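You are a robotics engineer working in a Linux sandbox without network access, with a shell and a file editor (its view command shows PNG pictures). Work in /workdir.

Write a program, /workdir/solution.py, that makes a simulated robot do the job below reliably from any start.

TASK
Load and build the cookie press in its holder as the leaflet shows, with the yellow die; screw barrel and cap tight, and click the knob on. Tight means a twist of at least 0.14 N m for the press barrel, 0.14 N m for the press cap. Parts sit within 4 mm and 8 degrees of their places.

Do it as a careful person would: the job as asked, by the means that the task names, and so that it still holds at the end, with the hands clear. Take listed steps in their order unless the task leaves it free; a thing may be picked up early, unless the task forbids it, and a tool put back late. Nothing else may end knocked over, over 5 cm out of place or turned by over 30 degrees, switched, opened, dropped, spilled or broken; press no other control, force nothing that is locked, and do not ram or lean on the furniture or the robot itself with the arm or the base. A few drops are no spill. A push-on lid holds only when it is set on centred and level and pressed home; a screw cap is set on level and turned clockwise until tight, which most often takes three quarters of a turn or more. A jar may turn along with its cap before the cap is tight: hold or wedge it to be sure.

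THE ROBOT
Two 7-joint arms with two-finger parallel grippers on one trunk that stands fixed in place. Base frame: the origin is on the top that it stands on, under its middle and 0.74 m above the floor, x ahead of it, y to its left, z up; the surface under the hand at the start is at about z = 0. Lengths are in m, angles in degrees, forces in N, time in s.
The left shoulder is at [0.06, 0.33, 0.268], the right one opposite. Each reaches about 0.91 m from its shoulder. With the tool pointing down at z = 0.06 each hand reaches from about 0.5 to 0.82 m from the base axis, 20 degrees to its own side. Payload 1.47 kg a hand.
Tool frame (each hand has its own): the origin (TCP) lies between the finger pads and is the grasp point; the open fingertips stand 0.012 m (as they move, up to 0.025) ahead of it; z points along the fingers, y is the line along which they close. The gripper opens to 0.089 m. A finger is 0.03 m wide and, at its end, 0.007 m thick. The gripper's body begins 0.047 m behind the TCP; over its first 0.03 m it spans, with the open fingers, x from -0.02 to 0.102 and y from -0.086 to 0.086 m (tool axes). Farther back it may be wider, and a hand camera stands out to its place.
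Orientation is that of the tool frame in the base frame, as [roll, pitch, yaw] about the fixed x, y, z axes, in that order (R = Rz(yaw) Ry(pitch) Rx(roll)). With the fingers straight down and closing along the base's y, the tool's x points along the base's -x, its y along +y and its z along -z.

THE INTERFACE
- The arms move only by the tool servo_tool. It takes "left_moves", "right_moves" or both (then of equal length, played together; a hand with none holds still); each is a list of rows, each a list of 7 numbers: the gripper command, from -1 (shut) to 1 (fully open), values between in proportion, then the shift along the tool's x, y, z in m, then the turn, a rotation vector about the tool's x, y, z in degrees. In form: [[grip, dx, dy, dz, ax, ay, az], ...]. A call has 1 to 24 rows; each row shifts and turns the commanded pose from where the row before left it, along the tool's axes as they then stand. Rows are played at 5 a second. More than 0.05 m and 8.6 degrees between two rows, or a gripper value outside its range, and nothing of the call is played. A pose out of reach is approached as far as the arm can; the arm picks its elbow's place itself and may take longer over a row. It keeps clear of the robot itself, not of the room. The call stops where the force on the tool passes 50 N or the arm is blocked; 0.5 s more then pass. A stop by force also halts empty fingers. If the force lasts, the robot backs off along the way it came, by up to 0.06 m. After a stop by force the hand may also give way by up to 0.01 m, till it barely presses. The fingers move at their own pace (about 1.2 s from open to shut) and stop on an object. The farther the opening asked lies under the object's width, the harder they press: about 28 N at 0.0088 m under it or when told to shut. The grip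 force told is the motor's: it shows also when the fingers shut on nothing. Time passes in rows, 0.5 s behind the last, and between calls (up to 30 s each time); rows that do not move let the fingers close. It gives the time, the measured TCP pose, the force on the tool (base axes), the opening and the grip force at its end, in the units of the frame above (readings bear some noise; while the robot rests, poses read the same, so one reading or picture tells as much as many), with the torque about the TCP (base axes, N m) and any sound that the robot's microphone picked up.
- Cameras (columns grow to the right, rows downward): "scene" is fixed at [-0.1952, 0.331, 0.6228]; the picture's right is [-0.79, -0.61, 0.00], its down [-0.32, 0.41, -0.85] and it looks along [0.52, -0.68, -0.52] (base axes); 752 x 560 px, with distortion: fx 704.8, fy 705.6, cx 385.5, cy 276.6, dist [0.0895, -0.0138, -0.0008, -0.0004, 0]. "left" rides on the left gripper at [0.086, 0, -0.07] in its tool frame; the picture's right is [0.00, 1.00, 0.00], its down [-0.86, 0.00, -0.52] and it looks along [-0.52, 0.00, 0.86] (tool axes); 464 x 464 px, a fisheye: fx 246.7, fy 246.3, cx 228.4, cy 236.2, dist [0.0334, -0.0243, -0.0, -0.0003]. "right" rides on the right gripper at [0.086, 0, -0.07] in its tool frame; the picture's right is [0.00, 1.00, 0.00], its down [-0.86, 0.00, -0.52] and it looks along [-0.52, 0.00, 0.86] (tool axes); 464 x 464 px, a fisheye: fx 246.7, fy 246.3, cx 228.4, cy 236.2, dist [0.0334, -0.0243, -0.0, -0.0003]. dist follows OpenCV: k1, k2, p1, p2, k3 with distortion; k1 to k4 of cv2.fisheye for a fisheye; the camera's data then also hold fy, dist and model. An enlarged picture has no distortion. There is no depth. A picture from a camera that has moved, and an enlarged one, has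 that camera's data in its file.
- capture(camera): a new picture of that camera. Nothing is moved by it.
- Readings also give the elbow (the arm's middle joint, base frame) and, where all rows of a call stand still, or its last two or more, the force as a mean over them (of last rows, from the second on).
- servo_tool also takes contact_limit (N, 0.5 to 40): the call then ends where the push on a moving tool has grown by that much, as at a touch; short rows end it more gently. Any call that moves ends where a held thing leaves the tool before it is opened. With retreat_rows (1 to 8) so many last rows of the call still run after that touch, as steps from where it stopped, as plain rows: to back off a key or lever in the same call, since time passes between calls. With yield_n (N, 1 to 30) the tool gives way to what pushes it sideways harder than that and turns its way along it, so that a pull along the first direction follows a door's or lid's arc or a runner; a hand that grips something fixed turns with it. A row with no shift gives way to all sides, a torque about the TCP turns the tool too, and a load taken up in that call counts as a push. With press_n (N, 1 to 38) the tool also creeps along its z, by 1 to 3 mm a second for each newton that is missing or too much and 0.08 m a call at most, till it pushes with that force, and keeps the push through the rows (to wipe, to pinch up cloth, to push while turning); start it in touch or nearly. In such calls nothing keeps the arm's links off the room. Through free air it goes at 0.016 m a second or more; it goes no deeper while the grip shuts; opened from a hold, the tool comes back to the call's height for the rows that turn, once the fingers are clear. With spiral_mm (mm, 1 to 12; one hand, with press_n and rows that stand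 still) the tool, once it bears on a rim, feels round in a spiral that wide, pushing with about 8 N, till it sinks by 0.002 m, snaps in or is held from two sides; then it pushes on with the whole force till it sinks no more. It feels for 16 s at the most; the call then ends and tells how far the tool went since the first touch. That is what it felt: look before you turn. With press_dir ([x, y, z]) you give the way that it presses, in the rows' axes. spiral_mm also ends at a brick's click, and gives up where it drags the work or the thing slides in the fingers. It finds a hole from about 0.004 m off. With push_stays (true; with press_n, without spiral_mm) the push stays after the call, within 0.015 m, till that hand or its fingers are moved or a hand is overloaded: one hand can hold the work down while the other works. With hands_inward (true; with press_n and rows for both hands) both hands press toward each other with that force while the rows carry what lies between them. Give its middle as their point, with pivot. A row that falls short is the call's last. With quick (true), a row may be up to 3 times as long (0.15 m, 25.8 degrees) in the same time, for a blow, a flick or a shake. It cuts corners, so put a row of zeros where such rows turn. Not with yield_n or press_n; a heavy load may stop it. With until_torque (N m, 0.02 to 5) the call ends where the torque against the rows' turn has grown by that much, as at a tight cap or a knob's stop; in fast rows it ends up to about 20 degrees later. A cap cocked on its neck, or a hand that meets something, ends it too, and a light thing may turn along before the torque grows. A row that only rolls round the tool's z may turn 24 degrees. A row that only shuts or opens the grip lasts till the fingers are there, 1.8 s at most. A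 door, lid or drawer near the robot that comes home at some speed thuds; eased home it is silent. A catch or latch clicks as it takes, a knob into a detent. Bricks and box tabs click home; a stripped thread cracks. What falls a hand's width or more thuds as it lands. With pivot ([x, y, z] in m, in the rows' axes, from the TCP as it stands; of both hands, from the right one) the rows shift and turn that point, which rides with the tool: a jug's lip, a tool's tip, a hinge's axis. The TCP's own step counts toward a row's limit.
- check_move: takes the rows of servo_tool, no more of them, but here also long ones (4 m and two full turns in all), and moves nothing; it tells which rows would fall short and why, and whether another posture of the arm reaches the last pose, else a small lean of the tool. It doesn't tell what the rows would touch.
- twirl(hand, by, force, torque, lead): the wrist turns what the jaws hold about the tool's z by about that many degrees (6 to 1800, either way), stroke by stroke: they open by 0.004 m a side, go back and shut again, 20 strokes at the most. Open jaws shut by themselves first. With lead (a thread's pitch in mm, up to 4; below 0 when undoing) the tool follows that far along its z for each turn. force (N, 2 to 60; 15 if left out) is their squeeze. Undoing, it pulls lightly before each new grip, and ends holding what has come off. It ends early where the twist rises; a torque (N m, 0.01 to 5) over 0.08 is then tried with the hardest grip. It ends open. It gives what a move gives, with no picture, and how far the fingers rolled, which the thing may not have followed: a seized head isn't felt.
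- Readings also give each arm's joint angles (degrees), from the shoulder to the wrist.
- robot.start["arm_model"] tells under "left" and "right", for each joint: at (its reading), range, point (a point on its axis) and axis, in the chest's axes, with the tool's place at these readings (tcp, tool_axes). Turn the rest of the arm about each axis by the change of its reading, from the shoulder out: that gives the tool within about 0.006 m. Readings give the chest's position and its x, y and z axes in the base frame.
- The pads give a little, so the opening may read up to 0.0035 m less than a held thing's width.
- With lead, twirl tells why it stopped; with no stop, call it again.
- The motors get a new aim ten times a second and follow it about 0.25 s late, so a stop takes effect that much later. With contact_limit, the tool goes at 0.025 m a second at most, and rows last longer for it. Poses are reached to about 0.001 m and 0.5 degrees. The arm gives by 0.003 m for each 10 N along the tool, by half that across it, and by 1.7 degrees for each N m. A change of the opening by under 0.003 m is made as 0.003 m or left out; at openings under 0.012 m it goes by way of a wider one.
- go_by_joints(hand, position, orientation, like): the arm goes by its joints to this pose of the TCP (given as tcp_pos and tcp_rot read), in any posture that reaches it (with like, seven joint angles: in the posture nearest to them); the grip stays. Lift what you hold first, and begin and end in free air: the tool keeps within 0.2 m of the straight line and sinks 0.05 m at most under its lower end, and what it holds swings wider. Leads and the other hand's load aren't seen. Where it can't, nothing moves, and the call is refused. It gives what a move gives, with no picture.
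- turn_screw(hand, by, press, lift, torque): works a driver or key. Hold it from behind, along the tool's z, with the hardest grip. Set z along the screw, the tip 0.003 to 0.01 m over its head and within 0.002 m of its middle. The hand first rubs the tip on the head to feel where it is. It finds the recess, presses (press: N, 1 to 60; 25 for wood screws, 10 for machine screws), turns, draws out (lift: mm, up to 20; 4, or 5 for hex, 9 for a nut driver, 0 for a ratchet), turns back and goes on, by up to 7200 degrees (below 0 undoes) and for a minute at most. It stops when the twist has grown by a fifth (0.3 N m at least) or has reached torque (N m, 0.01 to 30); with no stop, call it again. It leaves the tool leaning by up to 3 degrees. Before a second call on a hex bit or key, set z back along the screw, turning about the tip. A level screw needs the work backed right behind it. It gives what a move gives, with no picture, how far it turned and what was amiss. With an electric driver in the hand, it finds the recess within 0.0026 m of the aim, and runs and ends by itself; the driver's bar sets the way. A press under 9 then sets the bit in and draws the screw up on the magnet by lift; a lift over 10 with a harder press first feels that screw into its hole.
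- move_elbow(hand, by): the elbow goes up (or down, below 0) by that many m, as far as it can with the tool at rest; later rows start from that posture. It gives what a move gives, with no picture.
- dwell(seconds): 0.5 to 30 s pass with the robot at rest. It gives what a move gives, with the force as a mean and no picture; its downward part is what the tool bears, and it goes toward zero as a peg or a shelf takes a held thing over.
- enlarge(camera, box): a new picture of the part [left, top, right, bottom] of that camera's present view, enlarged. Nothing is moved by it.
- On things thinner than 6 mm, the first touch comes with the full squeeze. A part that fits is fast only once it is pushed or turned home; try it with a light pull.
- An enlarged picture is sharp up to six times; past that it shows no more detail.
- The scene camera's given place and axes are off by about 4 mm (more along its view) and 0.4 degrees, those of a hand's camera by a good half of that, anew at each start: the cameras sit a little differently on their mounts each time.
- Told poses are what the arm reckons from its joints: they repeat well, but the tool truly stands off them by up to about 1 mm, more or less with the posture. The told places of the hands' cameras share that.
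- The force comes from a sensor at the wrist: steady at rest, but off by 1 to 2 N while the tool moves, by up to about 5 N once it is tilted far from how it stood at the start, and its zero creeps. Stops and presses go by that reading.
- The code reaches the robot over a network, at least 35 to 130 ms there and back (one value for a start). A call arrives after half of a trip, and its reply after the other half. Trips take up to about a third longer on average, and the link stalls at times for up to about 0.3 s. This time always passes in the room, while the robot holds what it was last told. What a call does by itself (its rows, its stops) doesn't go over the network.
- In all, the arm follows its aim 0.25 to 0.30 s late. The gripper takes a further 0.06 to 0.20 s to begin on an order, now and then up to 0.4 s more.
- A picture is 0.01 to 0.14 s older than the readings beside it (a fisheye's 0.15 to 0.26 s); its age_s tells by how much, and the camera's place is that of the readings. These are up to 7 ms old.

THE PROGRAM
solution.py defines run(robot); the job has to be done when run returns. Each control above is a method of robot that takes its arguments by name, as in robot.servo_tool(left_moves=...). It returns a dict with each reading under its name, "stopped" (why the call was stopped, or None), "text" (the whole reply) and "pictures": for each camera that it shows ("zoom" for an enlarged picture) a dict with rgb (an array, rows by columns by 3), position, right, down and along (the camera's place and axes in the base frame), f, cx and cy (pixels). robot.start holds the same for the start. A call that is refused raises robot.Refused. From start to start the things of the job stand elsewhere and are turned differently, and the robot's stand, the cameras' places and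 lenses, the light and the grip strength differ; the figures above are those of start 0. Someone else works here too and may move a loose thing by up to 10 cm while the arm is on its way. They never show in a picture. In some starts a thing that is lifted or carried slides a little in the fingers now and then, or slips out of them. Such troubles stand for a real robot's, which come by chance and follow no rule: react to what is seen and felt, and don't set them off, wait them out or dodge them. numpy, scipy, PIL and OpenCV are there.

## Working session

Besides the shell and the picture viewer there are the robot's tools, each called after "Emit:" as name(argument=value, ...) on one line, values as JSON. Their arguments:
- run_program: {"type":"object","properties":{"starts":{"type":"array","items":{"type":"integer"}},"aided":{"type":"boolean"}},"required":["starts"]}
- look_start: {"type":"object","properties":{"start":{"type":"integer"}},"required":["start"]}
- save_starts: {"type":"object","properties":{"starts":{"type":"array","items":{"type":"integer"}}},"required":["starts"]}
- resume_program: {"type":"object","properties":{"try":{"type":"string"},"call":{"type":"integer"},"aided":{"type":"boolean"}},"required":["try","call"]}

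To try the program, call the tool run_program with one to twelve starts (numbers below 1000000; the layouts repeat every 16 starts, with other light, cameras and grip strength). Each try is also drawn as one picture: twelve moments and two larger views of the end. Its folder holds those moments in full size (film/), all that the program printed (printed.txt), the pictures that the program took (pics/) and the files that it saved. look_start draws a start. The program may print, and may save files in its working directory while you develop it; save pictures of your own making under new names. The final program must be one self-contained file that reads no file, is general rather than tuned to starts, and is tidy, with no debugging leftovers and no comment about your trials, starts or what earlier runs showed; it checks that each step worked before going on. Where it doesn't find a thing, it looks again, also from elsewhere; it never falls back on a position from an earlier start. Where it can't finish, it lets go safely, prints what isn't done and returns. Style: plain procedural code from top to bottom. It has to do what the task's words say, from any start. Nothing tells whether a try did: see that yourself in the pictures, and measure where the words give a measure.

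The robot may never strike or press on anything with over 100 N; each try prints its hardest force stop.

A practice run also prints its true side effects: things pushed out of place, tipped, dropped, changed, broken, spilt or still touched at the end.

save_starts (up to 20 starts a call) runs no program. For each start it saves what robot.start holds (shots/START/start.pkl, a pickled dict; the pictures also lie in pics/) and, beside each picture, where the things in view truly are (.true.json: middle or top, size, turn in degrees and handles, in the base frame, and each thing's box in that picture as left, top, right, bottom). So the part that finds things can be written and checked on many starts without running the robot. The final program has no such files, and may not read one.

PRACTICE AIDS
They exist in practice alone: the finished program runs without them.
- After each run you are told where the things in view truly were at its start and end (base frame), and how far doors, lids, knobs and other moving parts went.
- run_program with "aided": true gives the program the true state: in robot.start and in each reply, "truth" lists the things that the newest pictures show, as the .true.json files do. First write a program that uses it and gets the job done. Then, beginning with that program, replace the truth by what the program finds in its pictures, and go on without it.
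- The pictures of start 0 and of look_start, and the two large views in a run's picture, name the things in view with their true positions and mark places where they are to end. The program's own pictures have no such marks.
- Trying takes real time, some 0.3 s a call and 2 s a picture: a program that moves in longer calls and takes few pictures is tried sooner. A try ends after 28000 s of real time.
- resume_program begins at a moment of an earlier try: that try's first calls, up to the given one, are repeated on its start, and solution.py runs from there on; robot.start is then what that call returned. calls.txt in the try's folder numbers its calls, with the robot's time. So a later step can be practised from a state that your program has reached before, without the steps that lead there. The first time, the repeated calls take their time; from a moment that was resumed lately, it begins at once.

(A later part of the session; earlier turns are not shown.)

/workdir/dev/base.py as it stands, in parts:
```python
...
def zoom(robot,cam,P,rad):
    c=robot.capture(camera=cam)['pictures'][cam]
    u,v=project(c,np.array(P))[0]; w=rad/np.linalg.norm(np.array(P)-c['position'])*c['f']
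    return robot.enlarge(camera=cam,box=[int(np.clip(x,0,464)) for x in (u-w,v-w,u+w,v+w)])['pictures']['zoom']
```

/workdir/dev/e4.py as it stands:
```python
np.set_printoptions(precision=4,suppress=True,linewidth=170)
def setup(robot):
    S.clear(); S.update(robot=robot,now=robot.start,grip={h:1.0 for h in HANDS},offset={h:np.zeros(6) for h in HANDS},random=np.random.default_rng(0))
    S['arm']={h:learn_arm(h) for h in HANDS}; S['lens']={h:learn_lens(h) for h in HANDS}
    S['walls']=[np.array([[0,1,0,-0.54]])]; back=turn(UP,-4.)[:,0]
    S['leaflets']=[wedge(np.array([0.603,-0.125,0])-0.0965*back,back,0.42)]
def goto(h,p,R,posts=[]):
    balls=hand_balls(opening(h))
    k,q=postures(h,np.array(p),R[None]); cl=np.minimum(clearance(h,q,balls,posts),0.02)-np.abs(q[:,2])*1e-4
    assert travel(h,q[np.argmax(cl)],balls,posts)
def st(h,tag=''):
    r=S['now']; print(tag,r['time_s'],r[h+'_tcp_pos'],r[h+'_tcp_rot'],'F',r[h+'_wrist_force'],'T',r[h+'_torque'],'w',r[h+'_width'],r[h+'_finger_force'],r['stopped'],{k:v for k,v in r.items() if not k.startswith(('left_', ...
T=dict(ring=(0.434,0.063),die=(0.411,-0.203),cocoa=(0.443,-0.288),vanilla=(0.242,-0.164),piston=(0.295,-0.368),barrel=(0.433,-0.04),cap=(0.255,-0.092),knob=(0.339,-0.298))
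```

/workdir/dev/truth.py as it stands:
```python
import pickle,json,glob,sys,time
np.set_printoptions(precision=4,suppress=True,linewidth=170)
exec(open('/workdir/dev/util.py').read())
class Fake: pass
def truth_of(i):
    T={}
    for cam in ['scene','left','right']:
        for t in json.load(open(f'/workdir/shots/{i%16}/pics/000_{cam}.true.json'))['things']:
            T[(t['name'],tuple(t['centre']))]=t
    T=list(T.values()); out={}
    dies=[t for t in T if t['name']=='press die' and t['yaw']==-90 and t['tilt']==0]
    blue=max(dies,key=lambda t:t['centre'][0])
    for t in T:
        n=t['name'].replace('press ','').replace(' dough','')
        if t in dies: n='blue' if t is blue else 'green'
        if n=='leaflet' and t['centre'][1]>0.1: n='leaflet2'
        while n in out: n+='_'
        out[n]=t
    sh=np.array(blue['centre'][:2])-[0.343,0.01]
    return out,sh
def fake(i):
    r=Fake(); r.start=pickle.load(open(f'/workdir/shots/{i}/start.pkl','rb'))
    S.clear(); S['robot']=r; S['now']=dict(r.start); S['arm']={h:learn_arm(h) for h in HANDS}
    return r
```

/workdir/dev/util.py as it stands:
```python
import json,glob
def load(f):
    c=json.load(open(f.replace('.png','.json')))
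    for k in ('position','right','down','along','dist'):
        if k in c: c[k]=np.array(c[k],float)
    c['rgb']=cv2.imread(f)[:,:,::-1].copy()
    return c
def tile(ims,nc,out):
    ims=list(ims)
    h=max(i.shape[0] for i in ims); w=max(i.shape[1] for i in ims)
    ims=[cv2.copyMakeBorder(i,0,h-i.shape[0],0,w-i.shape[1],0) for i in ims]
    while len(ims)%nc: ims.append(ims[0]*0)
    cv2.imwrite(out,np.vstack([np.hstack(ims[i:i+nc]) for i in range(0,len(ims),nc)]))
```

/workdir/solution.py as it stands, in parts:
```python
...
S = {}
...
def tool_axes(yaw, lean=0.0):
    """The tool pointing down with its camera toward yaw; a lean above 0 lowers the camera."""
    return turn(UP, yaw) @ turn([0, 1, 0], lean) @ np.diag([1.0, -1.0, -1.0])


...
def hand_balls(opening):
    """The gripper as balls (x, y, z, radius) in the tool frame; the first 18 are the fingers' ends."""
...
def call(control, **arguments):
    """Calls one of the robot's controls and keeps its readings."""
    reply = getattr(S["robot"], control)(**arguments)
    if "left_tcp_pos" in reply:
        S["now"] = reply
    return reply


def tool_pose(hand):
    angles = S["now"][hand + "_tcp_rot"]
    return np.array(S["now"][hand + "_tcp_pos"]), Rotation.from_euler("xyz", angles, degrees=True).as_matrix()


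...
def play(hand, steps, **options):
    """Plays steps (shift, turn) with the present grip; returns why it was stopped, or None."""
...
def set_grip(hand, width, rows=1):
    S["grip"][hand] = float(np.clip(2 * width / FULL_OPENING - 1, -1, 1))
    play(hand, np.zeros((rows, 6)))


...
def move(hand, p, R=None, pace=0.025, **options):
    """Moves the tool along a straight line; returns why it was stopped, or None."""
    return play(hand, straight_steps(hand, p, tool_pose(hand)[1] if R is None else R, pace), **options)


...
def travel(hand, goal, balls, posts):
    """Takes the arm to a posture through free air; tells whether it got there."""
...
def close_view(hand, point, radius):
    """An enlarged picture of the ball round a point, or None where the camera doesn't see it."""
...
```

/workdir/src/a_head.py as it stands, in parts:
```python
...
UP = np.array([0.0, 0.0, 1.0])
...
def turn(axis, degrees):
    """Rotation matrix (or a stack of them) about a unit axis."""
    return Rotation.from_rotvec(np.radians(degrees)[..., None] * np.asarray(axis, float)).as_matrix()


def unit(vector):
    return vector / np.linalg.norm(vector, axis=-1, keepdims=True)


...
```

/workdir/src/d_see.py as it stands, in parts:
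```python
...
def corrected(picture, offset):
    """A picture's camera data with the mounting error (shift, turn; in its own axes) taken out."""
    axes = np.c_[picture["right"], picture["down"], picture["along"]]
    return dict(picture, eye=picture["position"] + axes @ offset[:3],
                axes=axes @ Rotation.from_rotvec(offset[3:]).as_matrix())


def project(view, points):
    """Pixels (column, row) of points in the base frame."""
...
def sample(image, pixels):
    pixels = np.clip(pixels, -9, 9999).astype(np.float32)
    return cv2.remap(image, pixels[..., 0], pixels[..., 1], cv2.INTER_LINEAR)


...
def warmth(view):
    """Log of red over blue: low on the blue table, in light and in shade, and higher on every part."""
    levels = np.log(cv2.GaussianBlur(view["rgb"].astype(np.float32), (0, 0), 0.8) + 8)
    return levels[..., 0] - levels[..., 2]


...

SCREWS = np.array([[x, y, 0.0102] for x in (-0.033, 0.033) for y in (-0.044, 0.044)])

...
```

View /workdir/v/a.jpg

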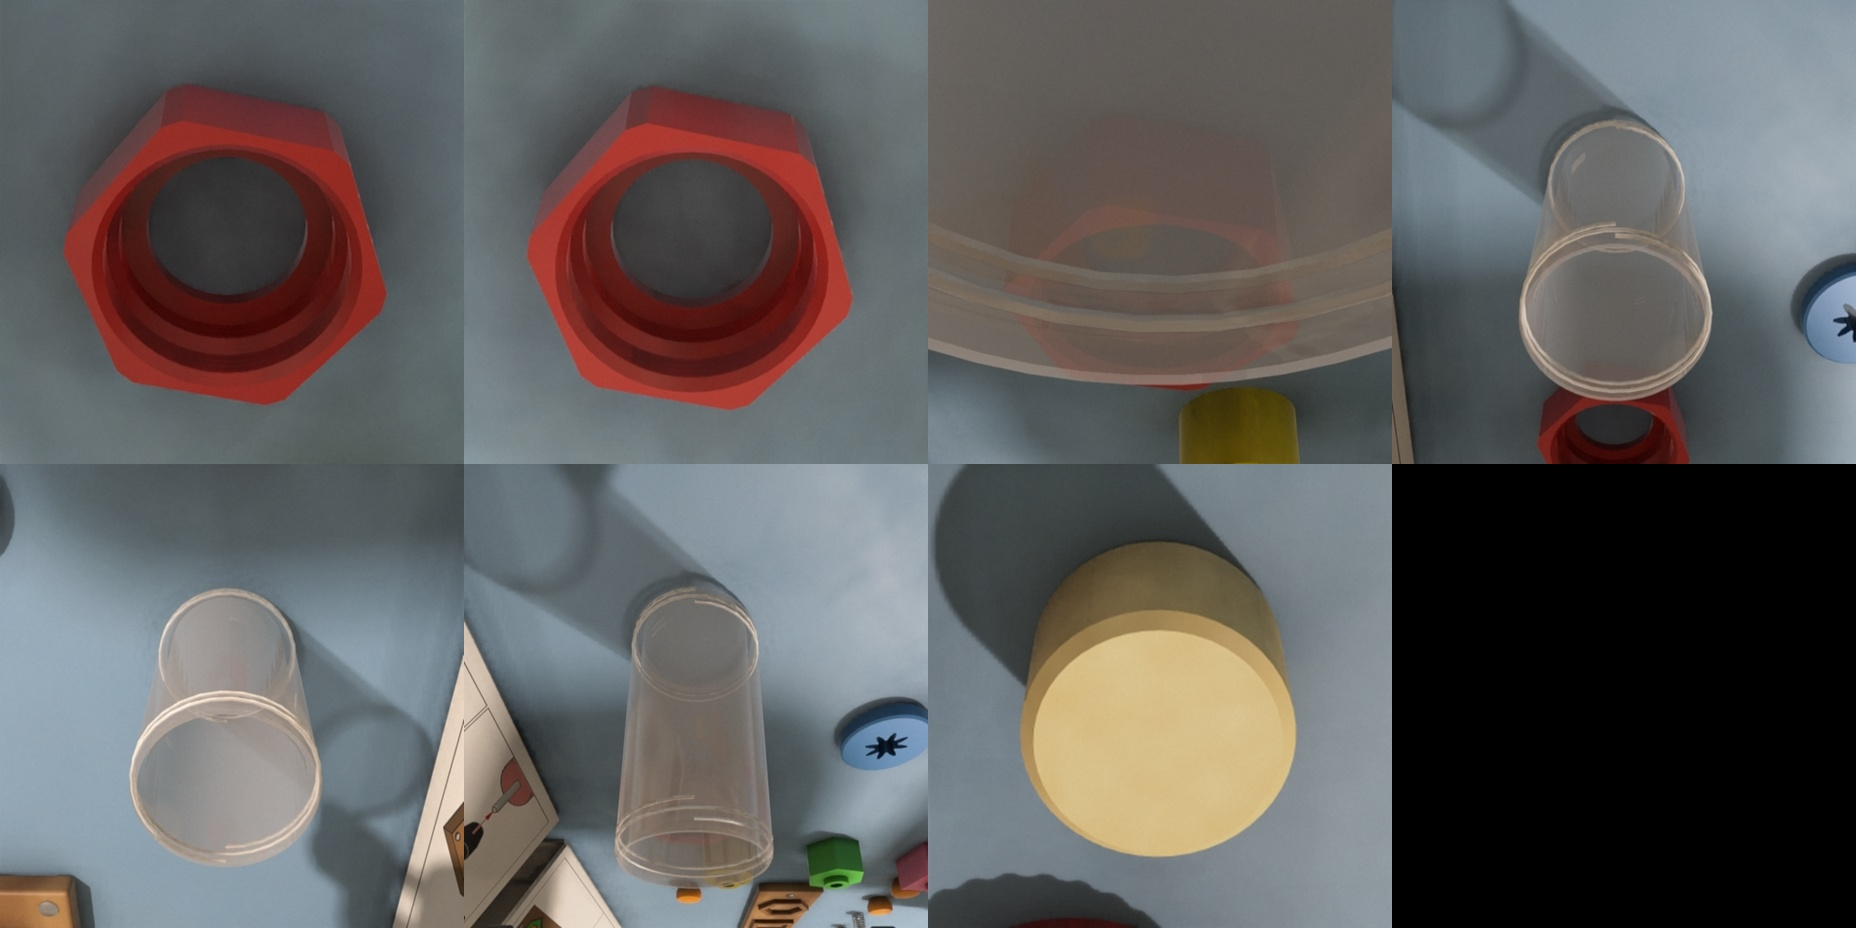

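```bash
cd /workdir; sed -i 's/for x in (-0.033, 0.033) for y in (-0.044, 0.044)/for x in (-0.0329, 0.0329) for y in (-0.0438, 0.0438)/' src/d_see.py
cat > src/e_fit.py <<'EOF'

# ---------------------------------------------------------------- fitting a part's outline

def solid(profile):
    """Points of a round body, from its (radius, height) profile."""
    around = turn(UP, np.arange(0, 360, 6.0))[:, :, 0]
    return np.concatenate([radius * around + height * UP for radius, height in profile])


def hexagon(apothem, corner, heights):
    """Points of a six-sided prism with cut corners; its flats face along y."""
    half = np.sqrt(corner ** 2 - apothem ** 2)
    return np.array([R @ [side * half, apothem, z] for R in turn(UP, np.arange(0, 360, 60.0))
                     for side in (-1, 1) for z in heights])


# Each part's convex body, standing on the origin.
BODY = {
    "ring": hexagon(0.027, 0.0307, (0, 0.022)),
    "die": solid([(0.019, 0), (0.02, 0.001), (0.02, 0.007), (0.019, 0.008)]),
    "barrel": solid([(0.0215, 0), (0.0222, 0.003), (0.0222, 0.085), (0.0215, 0.088)]),
    "cocoa": solid([(0.016, 0), (0.0175, 0.0015), (0.0175, 0.0265), (0.016, 0.028)]),
    "vanilla": solid([(0.016, 0), (0.0175, 0.0015), (0.0175, 0.0265), (0.016, 0.028)]),
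    "piston": solid([(0.017, 0), (0.0185, 0.0015), (0.0185, 0.005), (0.0175, 0.006)]),
    "cap": solid([(0.0266, 0), (0.0266, 0.0152), (0.026, 0.016)]),
    "knob": solid([(0.011, 0), (0.016, 0.012), (0.016, 0.022), (0.014, 0.024)]),
}


def outline(view, points, count=120):
    """Points spread along a convex body's outline in a picture, with their pixels and outward normals."""
    pixels = project(view, points)
    ring = cv2.convexHull(pixels.astype(np.float32), returnPoints=False)[:, 0]
    ring = np.r_[ring, ring[0]]
    edges = np.diff(pixels[ring], axis=0)
    length = np.r_[0, np.cumsum(np.linalg.norm(edges, axis=1))]
    at = (np.arange(count) + 0.5) / count * length[-1]
    k = np.searchsorted(length, at) - 1
    depth = (points[ring] - view["eye"]) @ view["axes"][:, 2]
    share = (at - length[k]) / (length[k + 1] - length[k])
    share = (share * depth[k] / (share * depth[k] + (1 - share) * depth[k + 1]))[:, None]
    spots = points[ring[k]] * (1 - share) + points[ring[k + 1]] * share
    return spots, project(view, spots), unit(edges[k])[:, ::-1] * [1, -1]


def fit_outline(view, tone, body, pose, shifts, turns=(), reaches=(0.006, 0.003, 0.0015, 0.001), hidden=None):
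    """Shifts and turns a body along the given directions until its outline lies on the fall in tone.

    Returns the pose and the share of the outline in view that meets an edge.
    """
    p, R = pose
    middle = (body.min(0) + body.max(0)) / 2
    support = 0.0
    for reach in reaches:
        spots, pixels, normals = outline(view, body @ R.T + p)
        centre = p + R @ middle
        scale = np.linalg.norm(project(view, centre + 0.001 * view["axes"][:, 0]) - project(view, centre)) / 0.001
        steps = np.arange(-int(reach * scale) - 4, int(reach * scale) + 4.5, 0.5)
        across = normals[:, None, None] * steps[:, None, None] + (normals[:, ::-1] * [1, -1])[:, None, None] * np.arange(-2, 3)[:, None]
        levels = sample(tone, (pixels[:, None, None] + across).reshape(len(pixels), -1, 2)).reshape(len(pixels), -1, 5).mean(2)
        fall = -ndimage.gaussian_filter1d(levels, 2.5, axis=1, order=1)
        best = np.argmax(fall * np.exp(-0.5 * (steps / (1.5 * steps[-1])) ** 2), axis=1)
        strength, miss = fall[np.arange(len(best)), best], steps[best] / scale
        seen = np.all((pixels > 3) & (pixels < np.array(tone.shape[::-1]) - 4), axis=1)
        if hidden is not None:
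            seen &= sample(hidden, pixels[None])[0] == 0
        if seen.sum() < 20:
            return pose, 0.0
        motions = [np.broadcast_to(d, spots.shape) for d in shifts] + [np.cross(a, spots - centre) / 0.03 for a in turns]
        J = np.stack([np.sum((project(view, spots + 1e-4 * m) - pixels) * normals, 1) for m in motions], 1) / (1e-4 * scale)
        trust = seen * np.clip(strength / 0.015, 0, 1)
        change = np.zeros(len(motions))
        for width in reach * np.array([1, 0.5, 0.3, 0.2, 0.2, 0.2]):
            weight = trust / (1 + ((miss - J @ change) / width) ** 2) ** 2
            change = np.linalg.solve((J.T * weight) @ J + 0.01 * np.eye(len(motions)), (J.T * weight) @ miss)
        support = np.mean(((np.abs(miss - J @ change) < max(0.0005, 1 / scale)) & (strength > 0.005))[seen])
        spin = sum((c / 0.03 * np.asarray(a) for c, a in zip(change[len(shifts):], turns)), np.zeros(3))
        R = Rotation.from_rotvec(spin).as_matrix() @ R
        p = centre + change[:len(shifts)] @ np.array(shifts) - R @ middle
    return (p, R), support

EOF
cat >> dev/util.py <<'EOF'
def draw_body(im,view,body,pose,col=(0,255,0),sc=1):
    _,px,n=outline(view,body@pose[1].T+pose[0])
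    for u in px[::2]: cv2.circle(im,tuple(np.round((u+0.5)*sc*8-4).astype(int)),4,col,-1,cv2.LINE_AA,3)
EOF
cat > dev/t.py <<'EOF'
for f in 'a_head b_arm c_move d_see e_fit'.split(): exec(open(f'src/{f}.py').read())
exec(open('dev/truth.py').read())
off=np.array([0.0015,-0.0031,-0.0021,-0.0069,-0.0008,-0.0011])
fs=sorted(glob.glob('runs/006_start9/pics/*zoom.png'))[5:]
f0=sorted(glob.glob('runs/003_start0/pics/*zoom.png'))
T,_=truth_of(9); T0,_=truth_of(0)
ims=[]; E=np.eye(3)
for f,n,t,o in [(fs[k],n,T,off) for k,n in ((0,'ring'),(1,'ring'),(3,'barrel'),(4,'barrel'),(6,'cap'),(7,'cap'),(8,'cap'),(9,'vanilla'),(10,'vanilla'))]+[(f0[3],'die',T0,0*off),(f0[5],'piston',T0,0*off),(f0[1],'barrel',T0,0*off)]:
    v=corrected(load(f),o); p=np.array(t[n]['centre'])*[1,1,0]; R=turn(UP,float(t[n]['yaw']))
    if t[n]['tilt']>45: R=R@turn([0,1,0],90.); p=p+[0,0,0.0222]-0.044*R[:,2]
    for sh in (E[:2],E):
        pose,sup=fit_outline(v,warmth(v),BODY[n],(p,R),sh,[UP] if n=='ring' or t[n]['tilt']>45 else [])
        print(n,((pose[0]-p)*1000).round(2),np.degrees(Rotation.from_matrix(pose[1]@R.T).as_rotvec()[2]).round(1),round(sup,2),end=' | ')
    print()
    im=v['rgb'][:,:,::-1].copy(); draw_body(im,v,BODY[n],pose); ims.append(im)
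tile(ims,4,'v/a.jpg')
EOF
python3 dev/t.py
```

```text
ring [ 0.05 -0.22  0.  ] -1.2 0.46 | ring [-0.02  0.94 -4.09] -0.7 0.93 | 
ring [ 1.08 -0.66  0.  ] -0.9 0.45 | ring [ 1.15 -1.37 -2.57] -0.7 0.94 | 
barrel [ 0.91 -3.    0.  ] 0.0 0.67 | barrel [ 0.91 -3.33  0.45] 0.0 0.76 | 
barrel [0.56 1.47 0.  ] 0.0 0.92 | barrel [ 0.5   0.91 -0.68] 0.0 0.98 | 
cap [ 0.37 -2.68  0.  ] 0.0 0.93 | cap [ 0.35 -2.81  0.45] 0.0 0.93 | 
cap [0.59 1.02 0.  ] 0.0 0.9 | cap [0.57 1.14 0.41] 0.0 0.92 | 
cap [ 0.21 -2.04  0.  ] 0.0 0.67 | cap [ 0.2  -0.86 -1.56] 0.0 0.95 | 
vanilla [-0.15 -3.71  0.  ] 0.0 0.7 | vanilla [-0.22 -2.81 -2.78] 0.0 1.0 | 
vanilla [0.38 0.15 0.  ] 0.0 0.72 | vanilla [ 0.4  -0.65 -2.57] 0.0 1.0 | 
die [-0.22 -1.46  0.  ] 0.0 0.88 | die [-1.   -1.62  1.62] 0.0 0.88 | 
piston [ 0.67 -1.79  0.  ] 0.0 0.48 | piston [-1.58 -1.92  6.3 ] 0.0 0.85 | 
barrel [-0.67 -1.57  0.  ] -0.1 0.82 | barrel [-0.01 -2.11 -1.66] -0.0 0.88 | 
```

View /workdir/v/a.jpg

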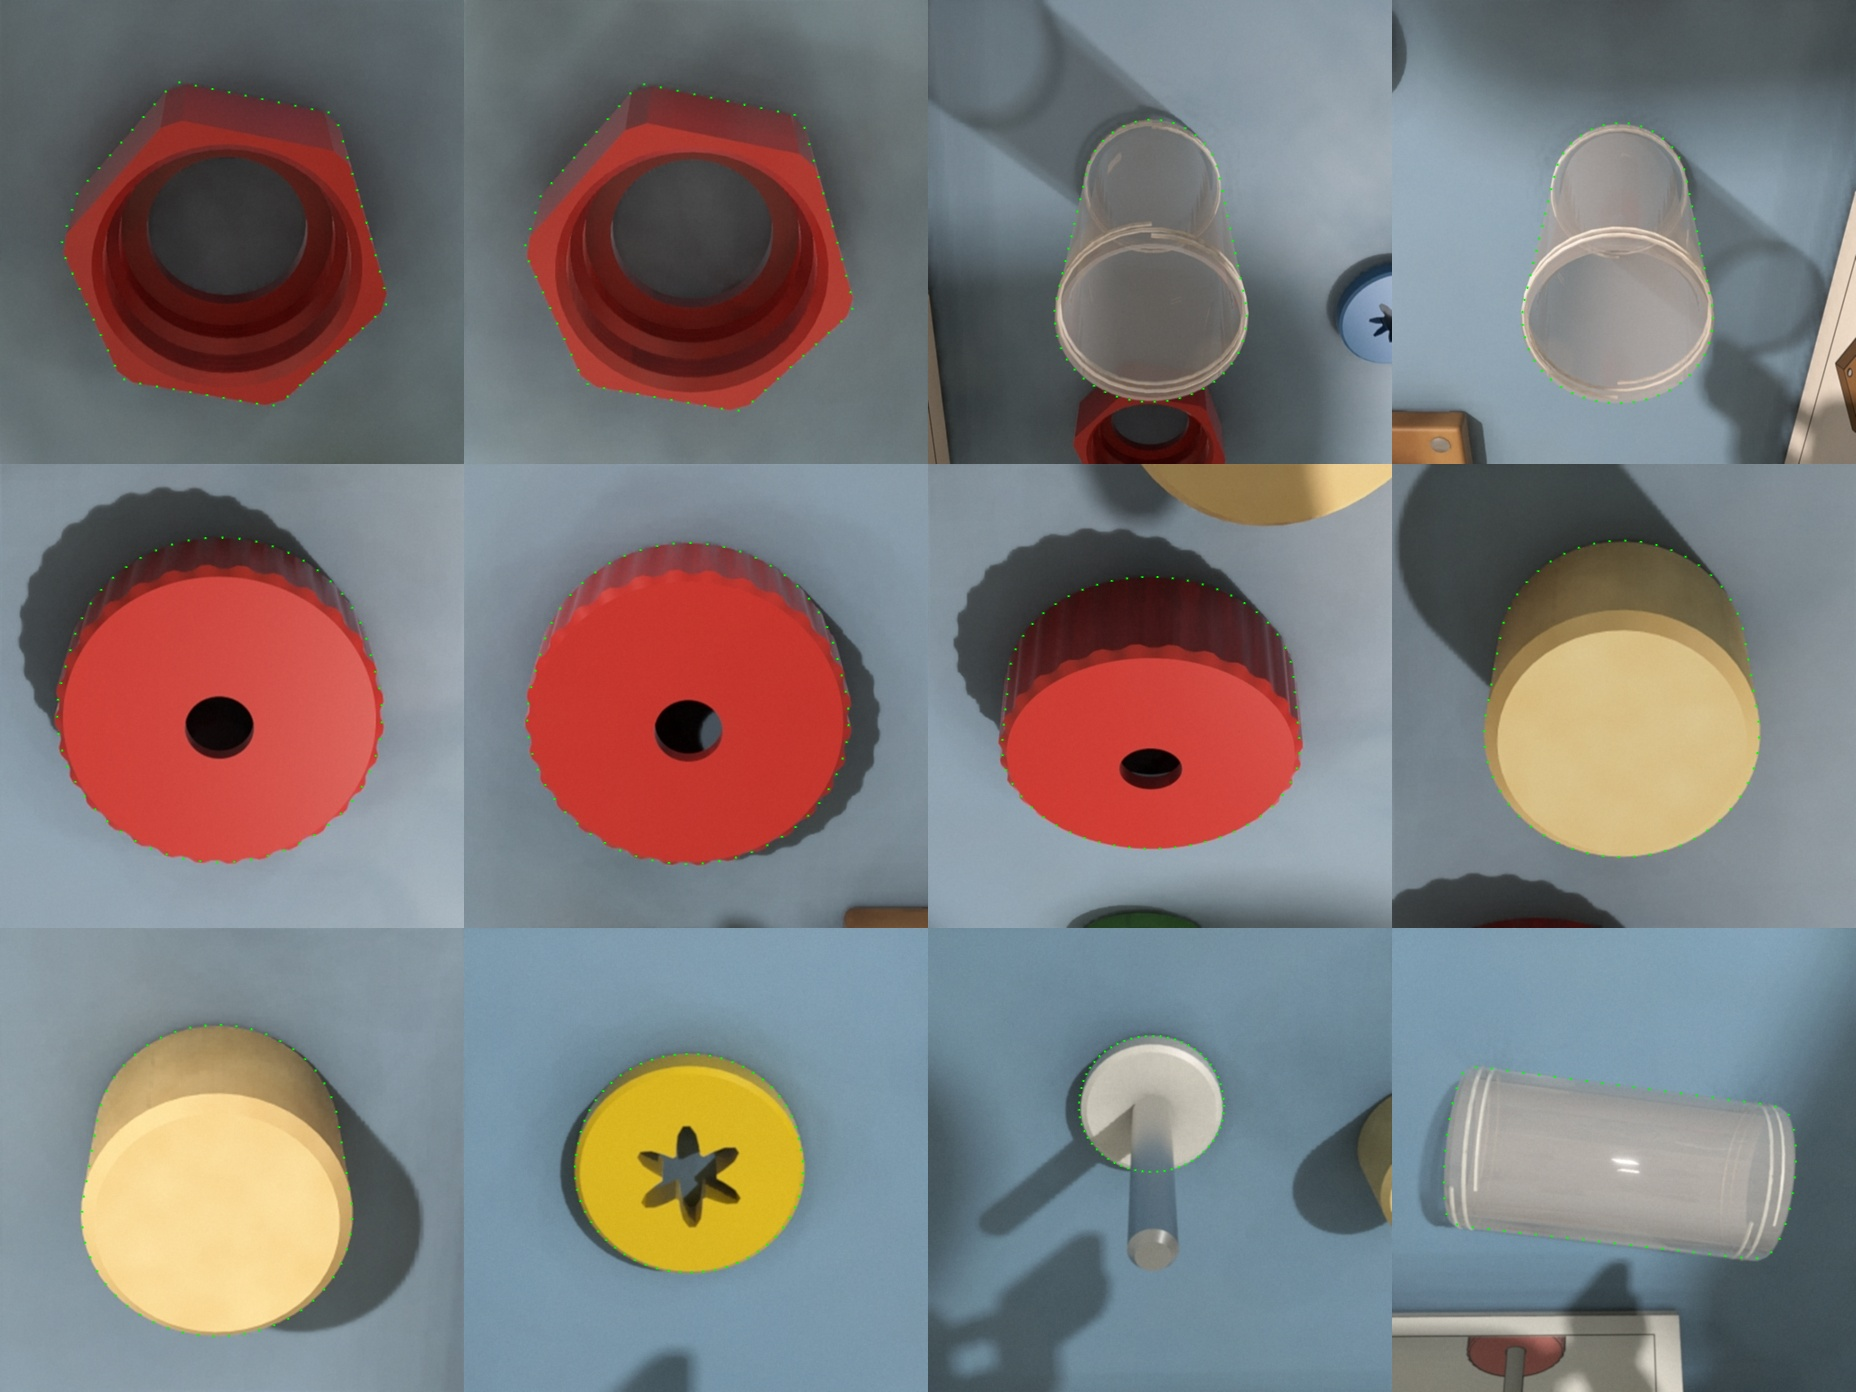

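```bash
cd /workdir; cat > dev/e4b.py <<'EOF'
import pickle
def run(robot):
    setup(robot); h='right'
    assert travel('left',[0,-30,0,130,0,80,0],hand_balls(0.089),[])
    H=np.array([0.3285,-0.1905,-0.36]); log=[]
    posts=[(*T['barrel'],0.023,0.088),(*T['piston'],0.01,0.07)]
    def look(n,c,rad,both=False):
        if both: log.append((n+'_early',close_view(h,c,rad),S['now']))
        call('dwell',seconds=1.0); log.append((n,close_view(h,c,rad),S['now']))
    for z in (0.125,0.2):
        for yaw in ((170,90,0,-90) if z<0.15 else (-90,0,90,170)):
            goto(h,[H[0],H[1],z],tool_axes(yaw),posts); look('holder',np.r_[H[:2],0.01],0.07,z<0.15)
    for n,rad,z in (('cap',.038,.008),('vanilla',.03,.014),('die',.03,.004),('knob',.026,.012),('piston',.048,.035),('ring',.042,.011)):
        c=np.r_[T[n],z]
        for yaw,zz in ((-90,0.115),(90,0.115),(90,0.065)):
            if n=='piston': zz+=0.04
            if zz<0.11: move(h,np.r_[c[:2],zz])
            else: goto(h,[c[0],c[1],zz],tool_axes(yaw),posts)
            look(n,c,rad)
        move(h,np.r_[c[:2],0.125])
    pickle.dump(log,open('log.pkl','wb'))
    goto(h,[H[0],H[1],0.12],tool_axes(90),posts)
    set_grip(h,0.0); st(h)
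    for tag,xy in (('pocket',H[:2]),('rim',H[:2]+[0.032,0]),('table',H[:2]+[0.0,-0.075])):
        move(h,np.r_[xy,0.06]); 
        move(h,np.r_[xy,0.02],pace=0.002,contact_limit=3); call('dwell',seconds=0.5); st(h,tag)
        move(h,np.r_[xy,0.06])
    for d in (0.0003,0.0003,0.0003,-0.0003,-0.0003,-0.0003,0.001,-0.001):
        play(h,[[d,0,0,0,0,0]]); print(d,tool_pose(h)[0])
EOF
cat src/[a-e]_*.py dev/e4.py dev/e4b.py > solution.py
```

```text
(no output)
```

Emit:
run_program(starts=[9])

```text
start 9: the program ran to its end; ended at 176 s after 124 calls; force stops 0; side effects: none; picture: runs/007_start9/film.png
truly, at the start (base frame, m): press ring middle [0.434, 0.063, 0.011], turned -131.0 degrees; press die middle [0.411, -0.203, 0.004], turned 7.0 degrees; cocoa dough middle [0.443, -0.288, 0.014], turned 126.0 degrees; vanilla dough middle [0.242, -0.164, 0.014], turned 93.0 degrees; press piston middle [0.295, -0.368, 0.035], turned -111.0 degrees; press barrel middle [0.433, -0.04, 0.044], turned -90.0 degrees; press cap middle [0.255, -0.092, 0.008], turned -177.0 degrees; press knob middle [0.339, -0.298, 0.012], turned -153.0 degrees; leaflet middle [0.603, -0.125, 0.133], turned -94.0 degrees; press die middle [0.343, 0.01, 0.004], turned -90.0 degrees; round mould cup middle [0.408, 0.145, 0.015], turned -90.0 degrees; press die middle [0.258, 0.01, 0.004], turned -90.0 degrees; hexagon mould cup middle [0.328, 0.145, 0.015], turned -106.0 degrees; mould button middle [0.438, 0.23, 0.008], turned -90.0 degrees; square mould cup middle [0.248, 0.153, 0.015], turned -98.0 degrees; mould button middle [0.243, 0.212, 0.008], turned -90.0 degrees
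truly, at the end (base frame, m): press ring middle [0.434, 0.063, 0.011], turned -131.0 degrees; press die middle [0.411, -0.203, 0.004], turned 7.0 degrees; cocoa dough middle [0.443, -0.288, 0.014], turned 126.0 degrees; vanilla dough middle [0.242, -0.164, 0.014], turned 93.0 degrees; press piston middle [0.295, -0.368, 0.035], turned -111.0 degrees; press barrel middle [0.433, -0.04, 0.044], turned -90.0 degrees; press cap middle [0.255, -0.092, 0.008], turned -177.0 degrees; press knob middle [0.339, -0.298, 0.012], turned -153.0 degrees; press die middle [0.343, 0.01, 0.004], turned -90.0 degrees; press die middle [0.258, 0.01, 0.004], turned -90.0 degrees; leaflet middle [0.603, -0.125, 0.133], turned -94.0 degrees; leaflet middle [0.622, 0.34, 0.133], turned -90.0 degrees; mould button middle [0.438, 0.23, 0.008], turned -90.0 degrees; mould button middle [0.243, 0.27, 0.008], turned -90.0 degrees; round mould cup middle [0.408, 0.145, 0.015], turned -90.0 degrees; hexagon mould cup middle [0.328, 0.145, 0.015], turned -106.0 degrees
 150.4 [0.3279, -0.1903, 0.1194] [-179.9, 0.1, 90.1] F [0.0, 0.9, 0.2] T [-0.14, 0.01, 0.01] w 0.0 18.7 None {}
pocket 156.1 [0.3291, -0.1903, 0.0363] [-179.9, 0.1, 90.1] F [-0.2, 0.3, 0.6] T [-0.05, -0.03, 0.01] w 0.0 18.1 None {}
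rim 161.3 [0.3612, -0.1905, 0.0453] [-179.9, 0.1, 90.1] F [0.1, 0.6, 0.5] T [-0.1, 0.04, 0.01] w 0.0 17.6 None {}
table 169.1 [0.3285, -0.2653, 0.0243] [-179.9, 0.1, 90.1] F [-0.3, 0.1, 0.9] T [-0.02, -0.01, 0.02] w 0.0 18.2 None {}
0.0003 [ 0.3275 -0.2654  0.0596]
0.0003 [ 0.3282 -0.2643  0.0596]
0.0003 [ 0.3282 -0.2643  0.0596]
-0.0003 [ 0.3282 -0.2643  0.0596]
-0.0003 [ 0.3282 -0.2643  0.0596]
-0.0003 [ 0.3276 -0.2651  0.0597]
0.001 [ 0.3284 -0.2644  0.0593]
-0.001 [ 0.3284 -0.2645  0.0592]
```

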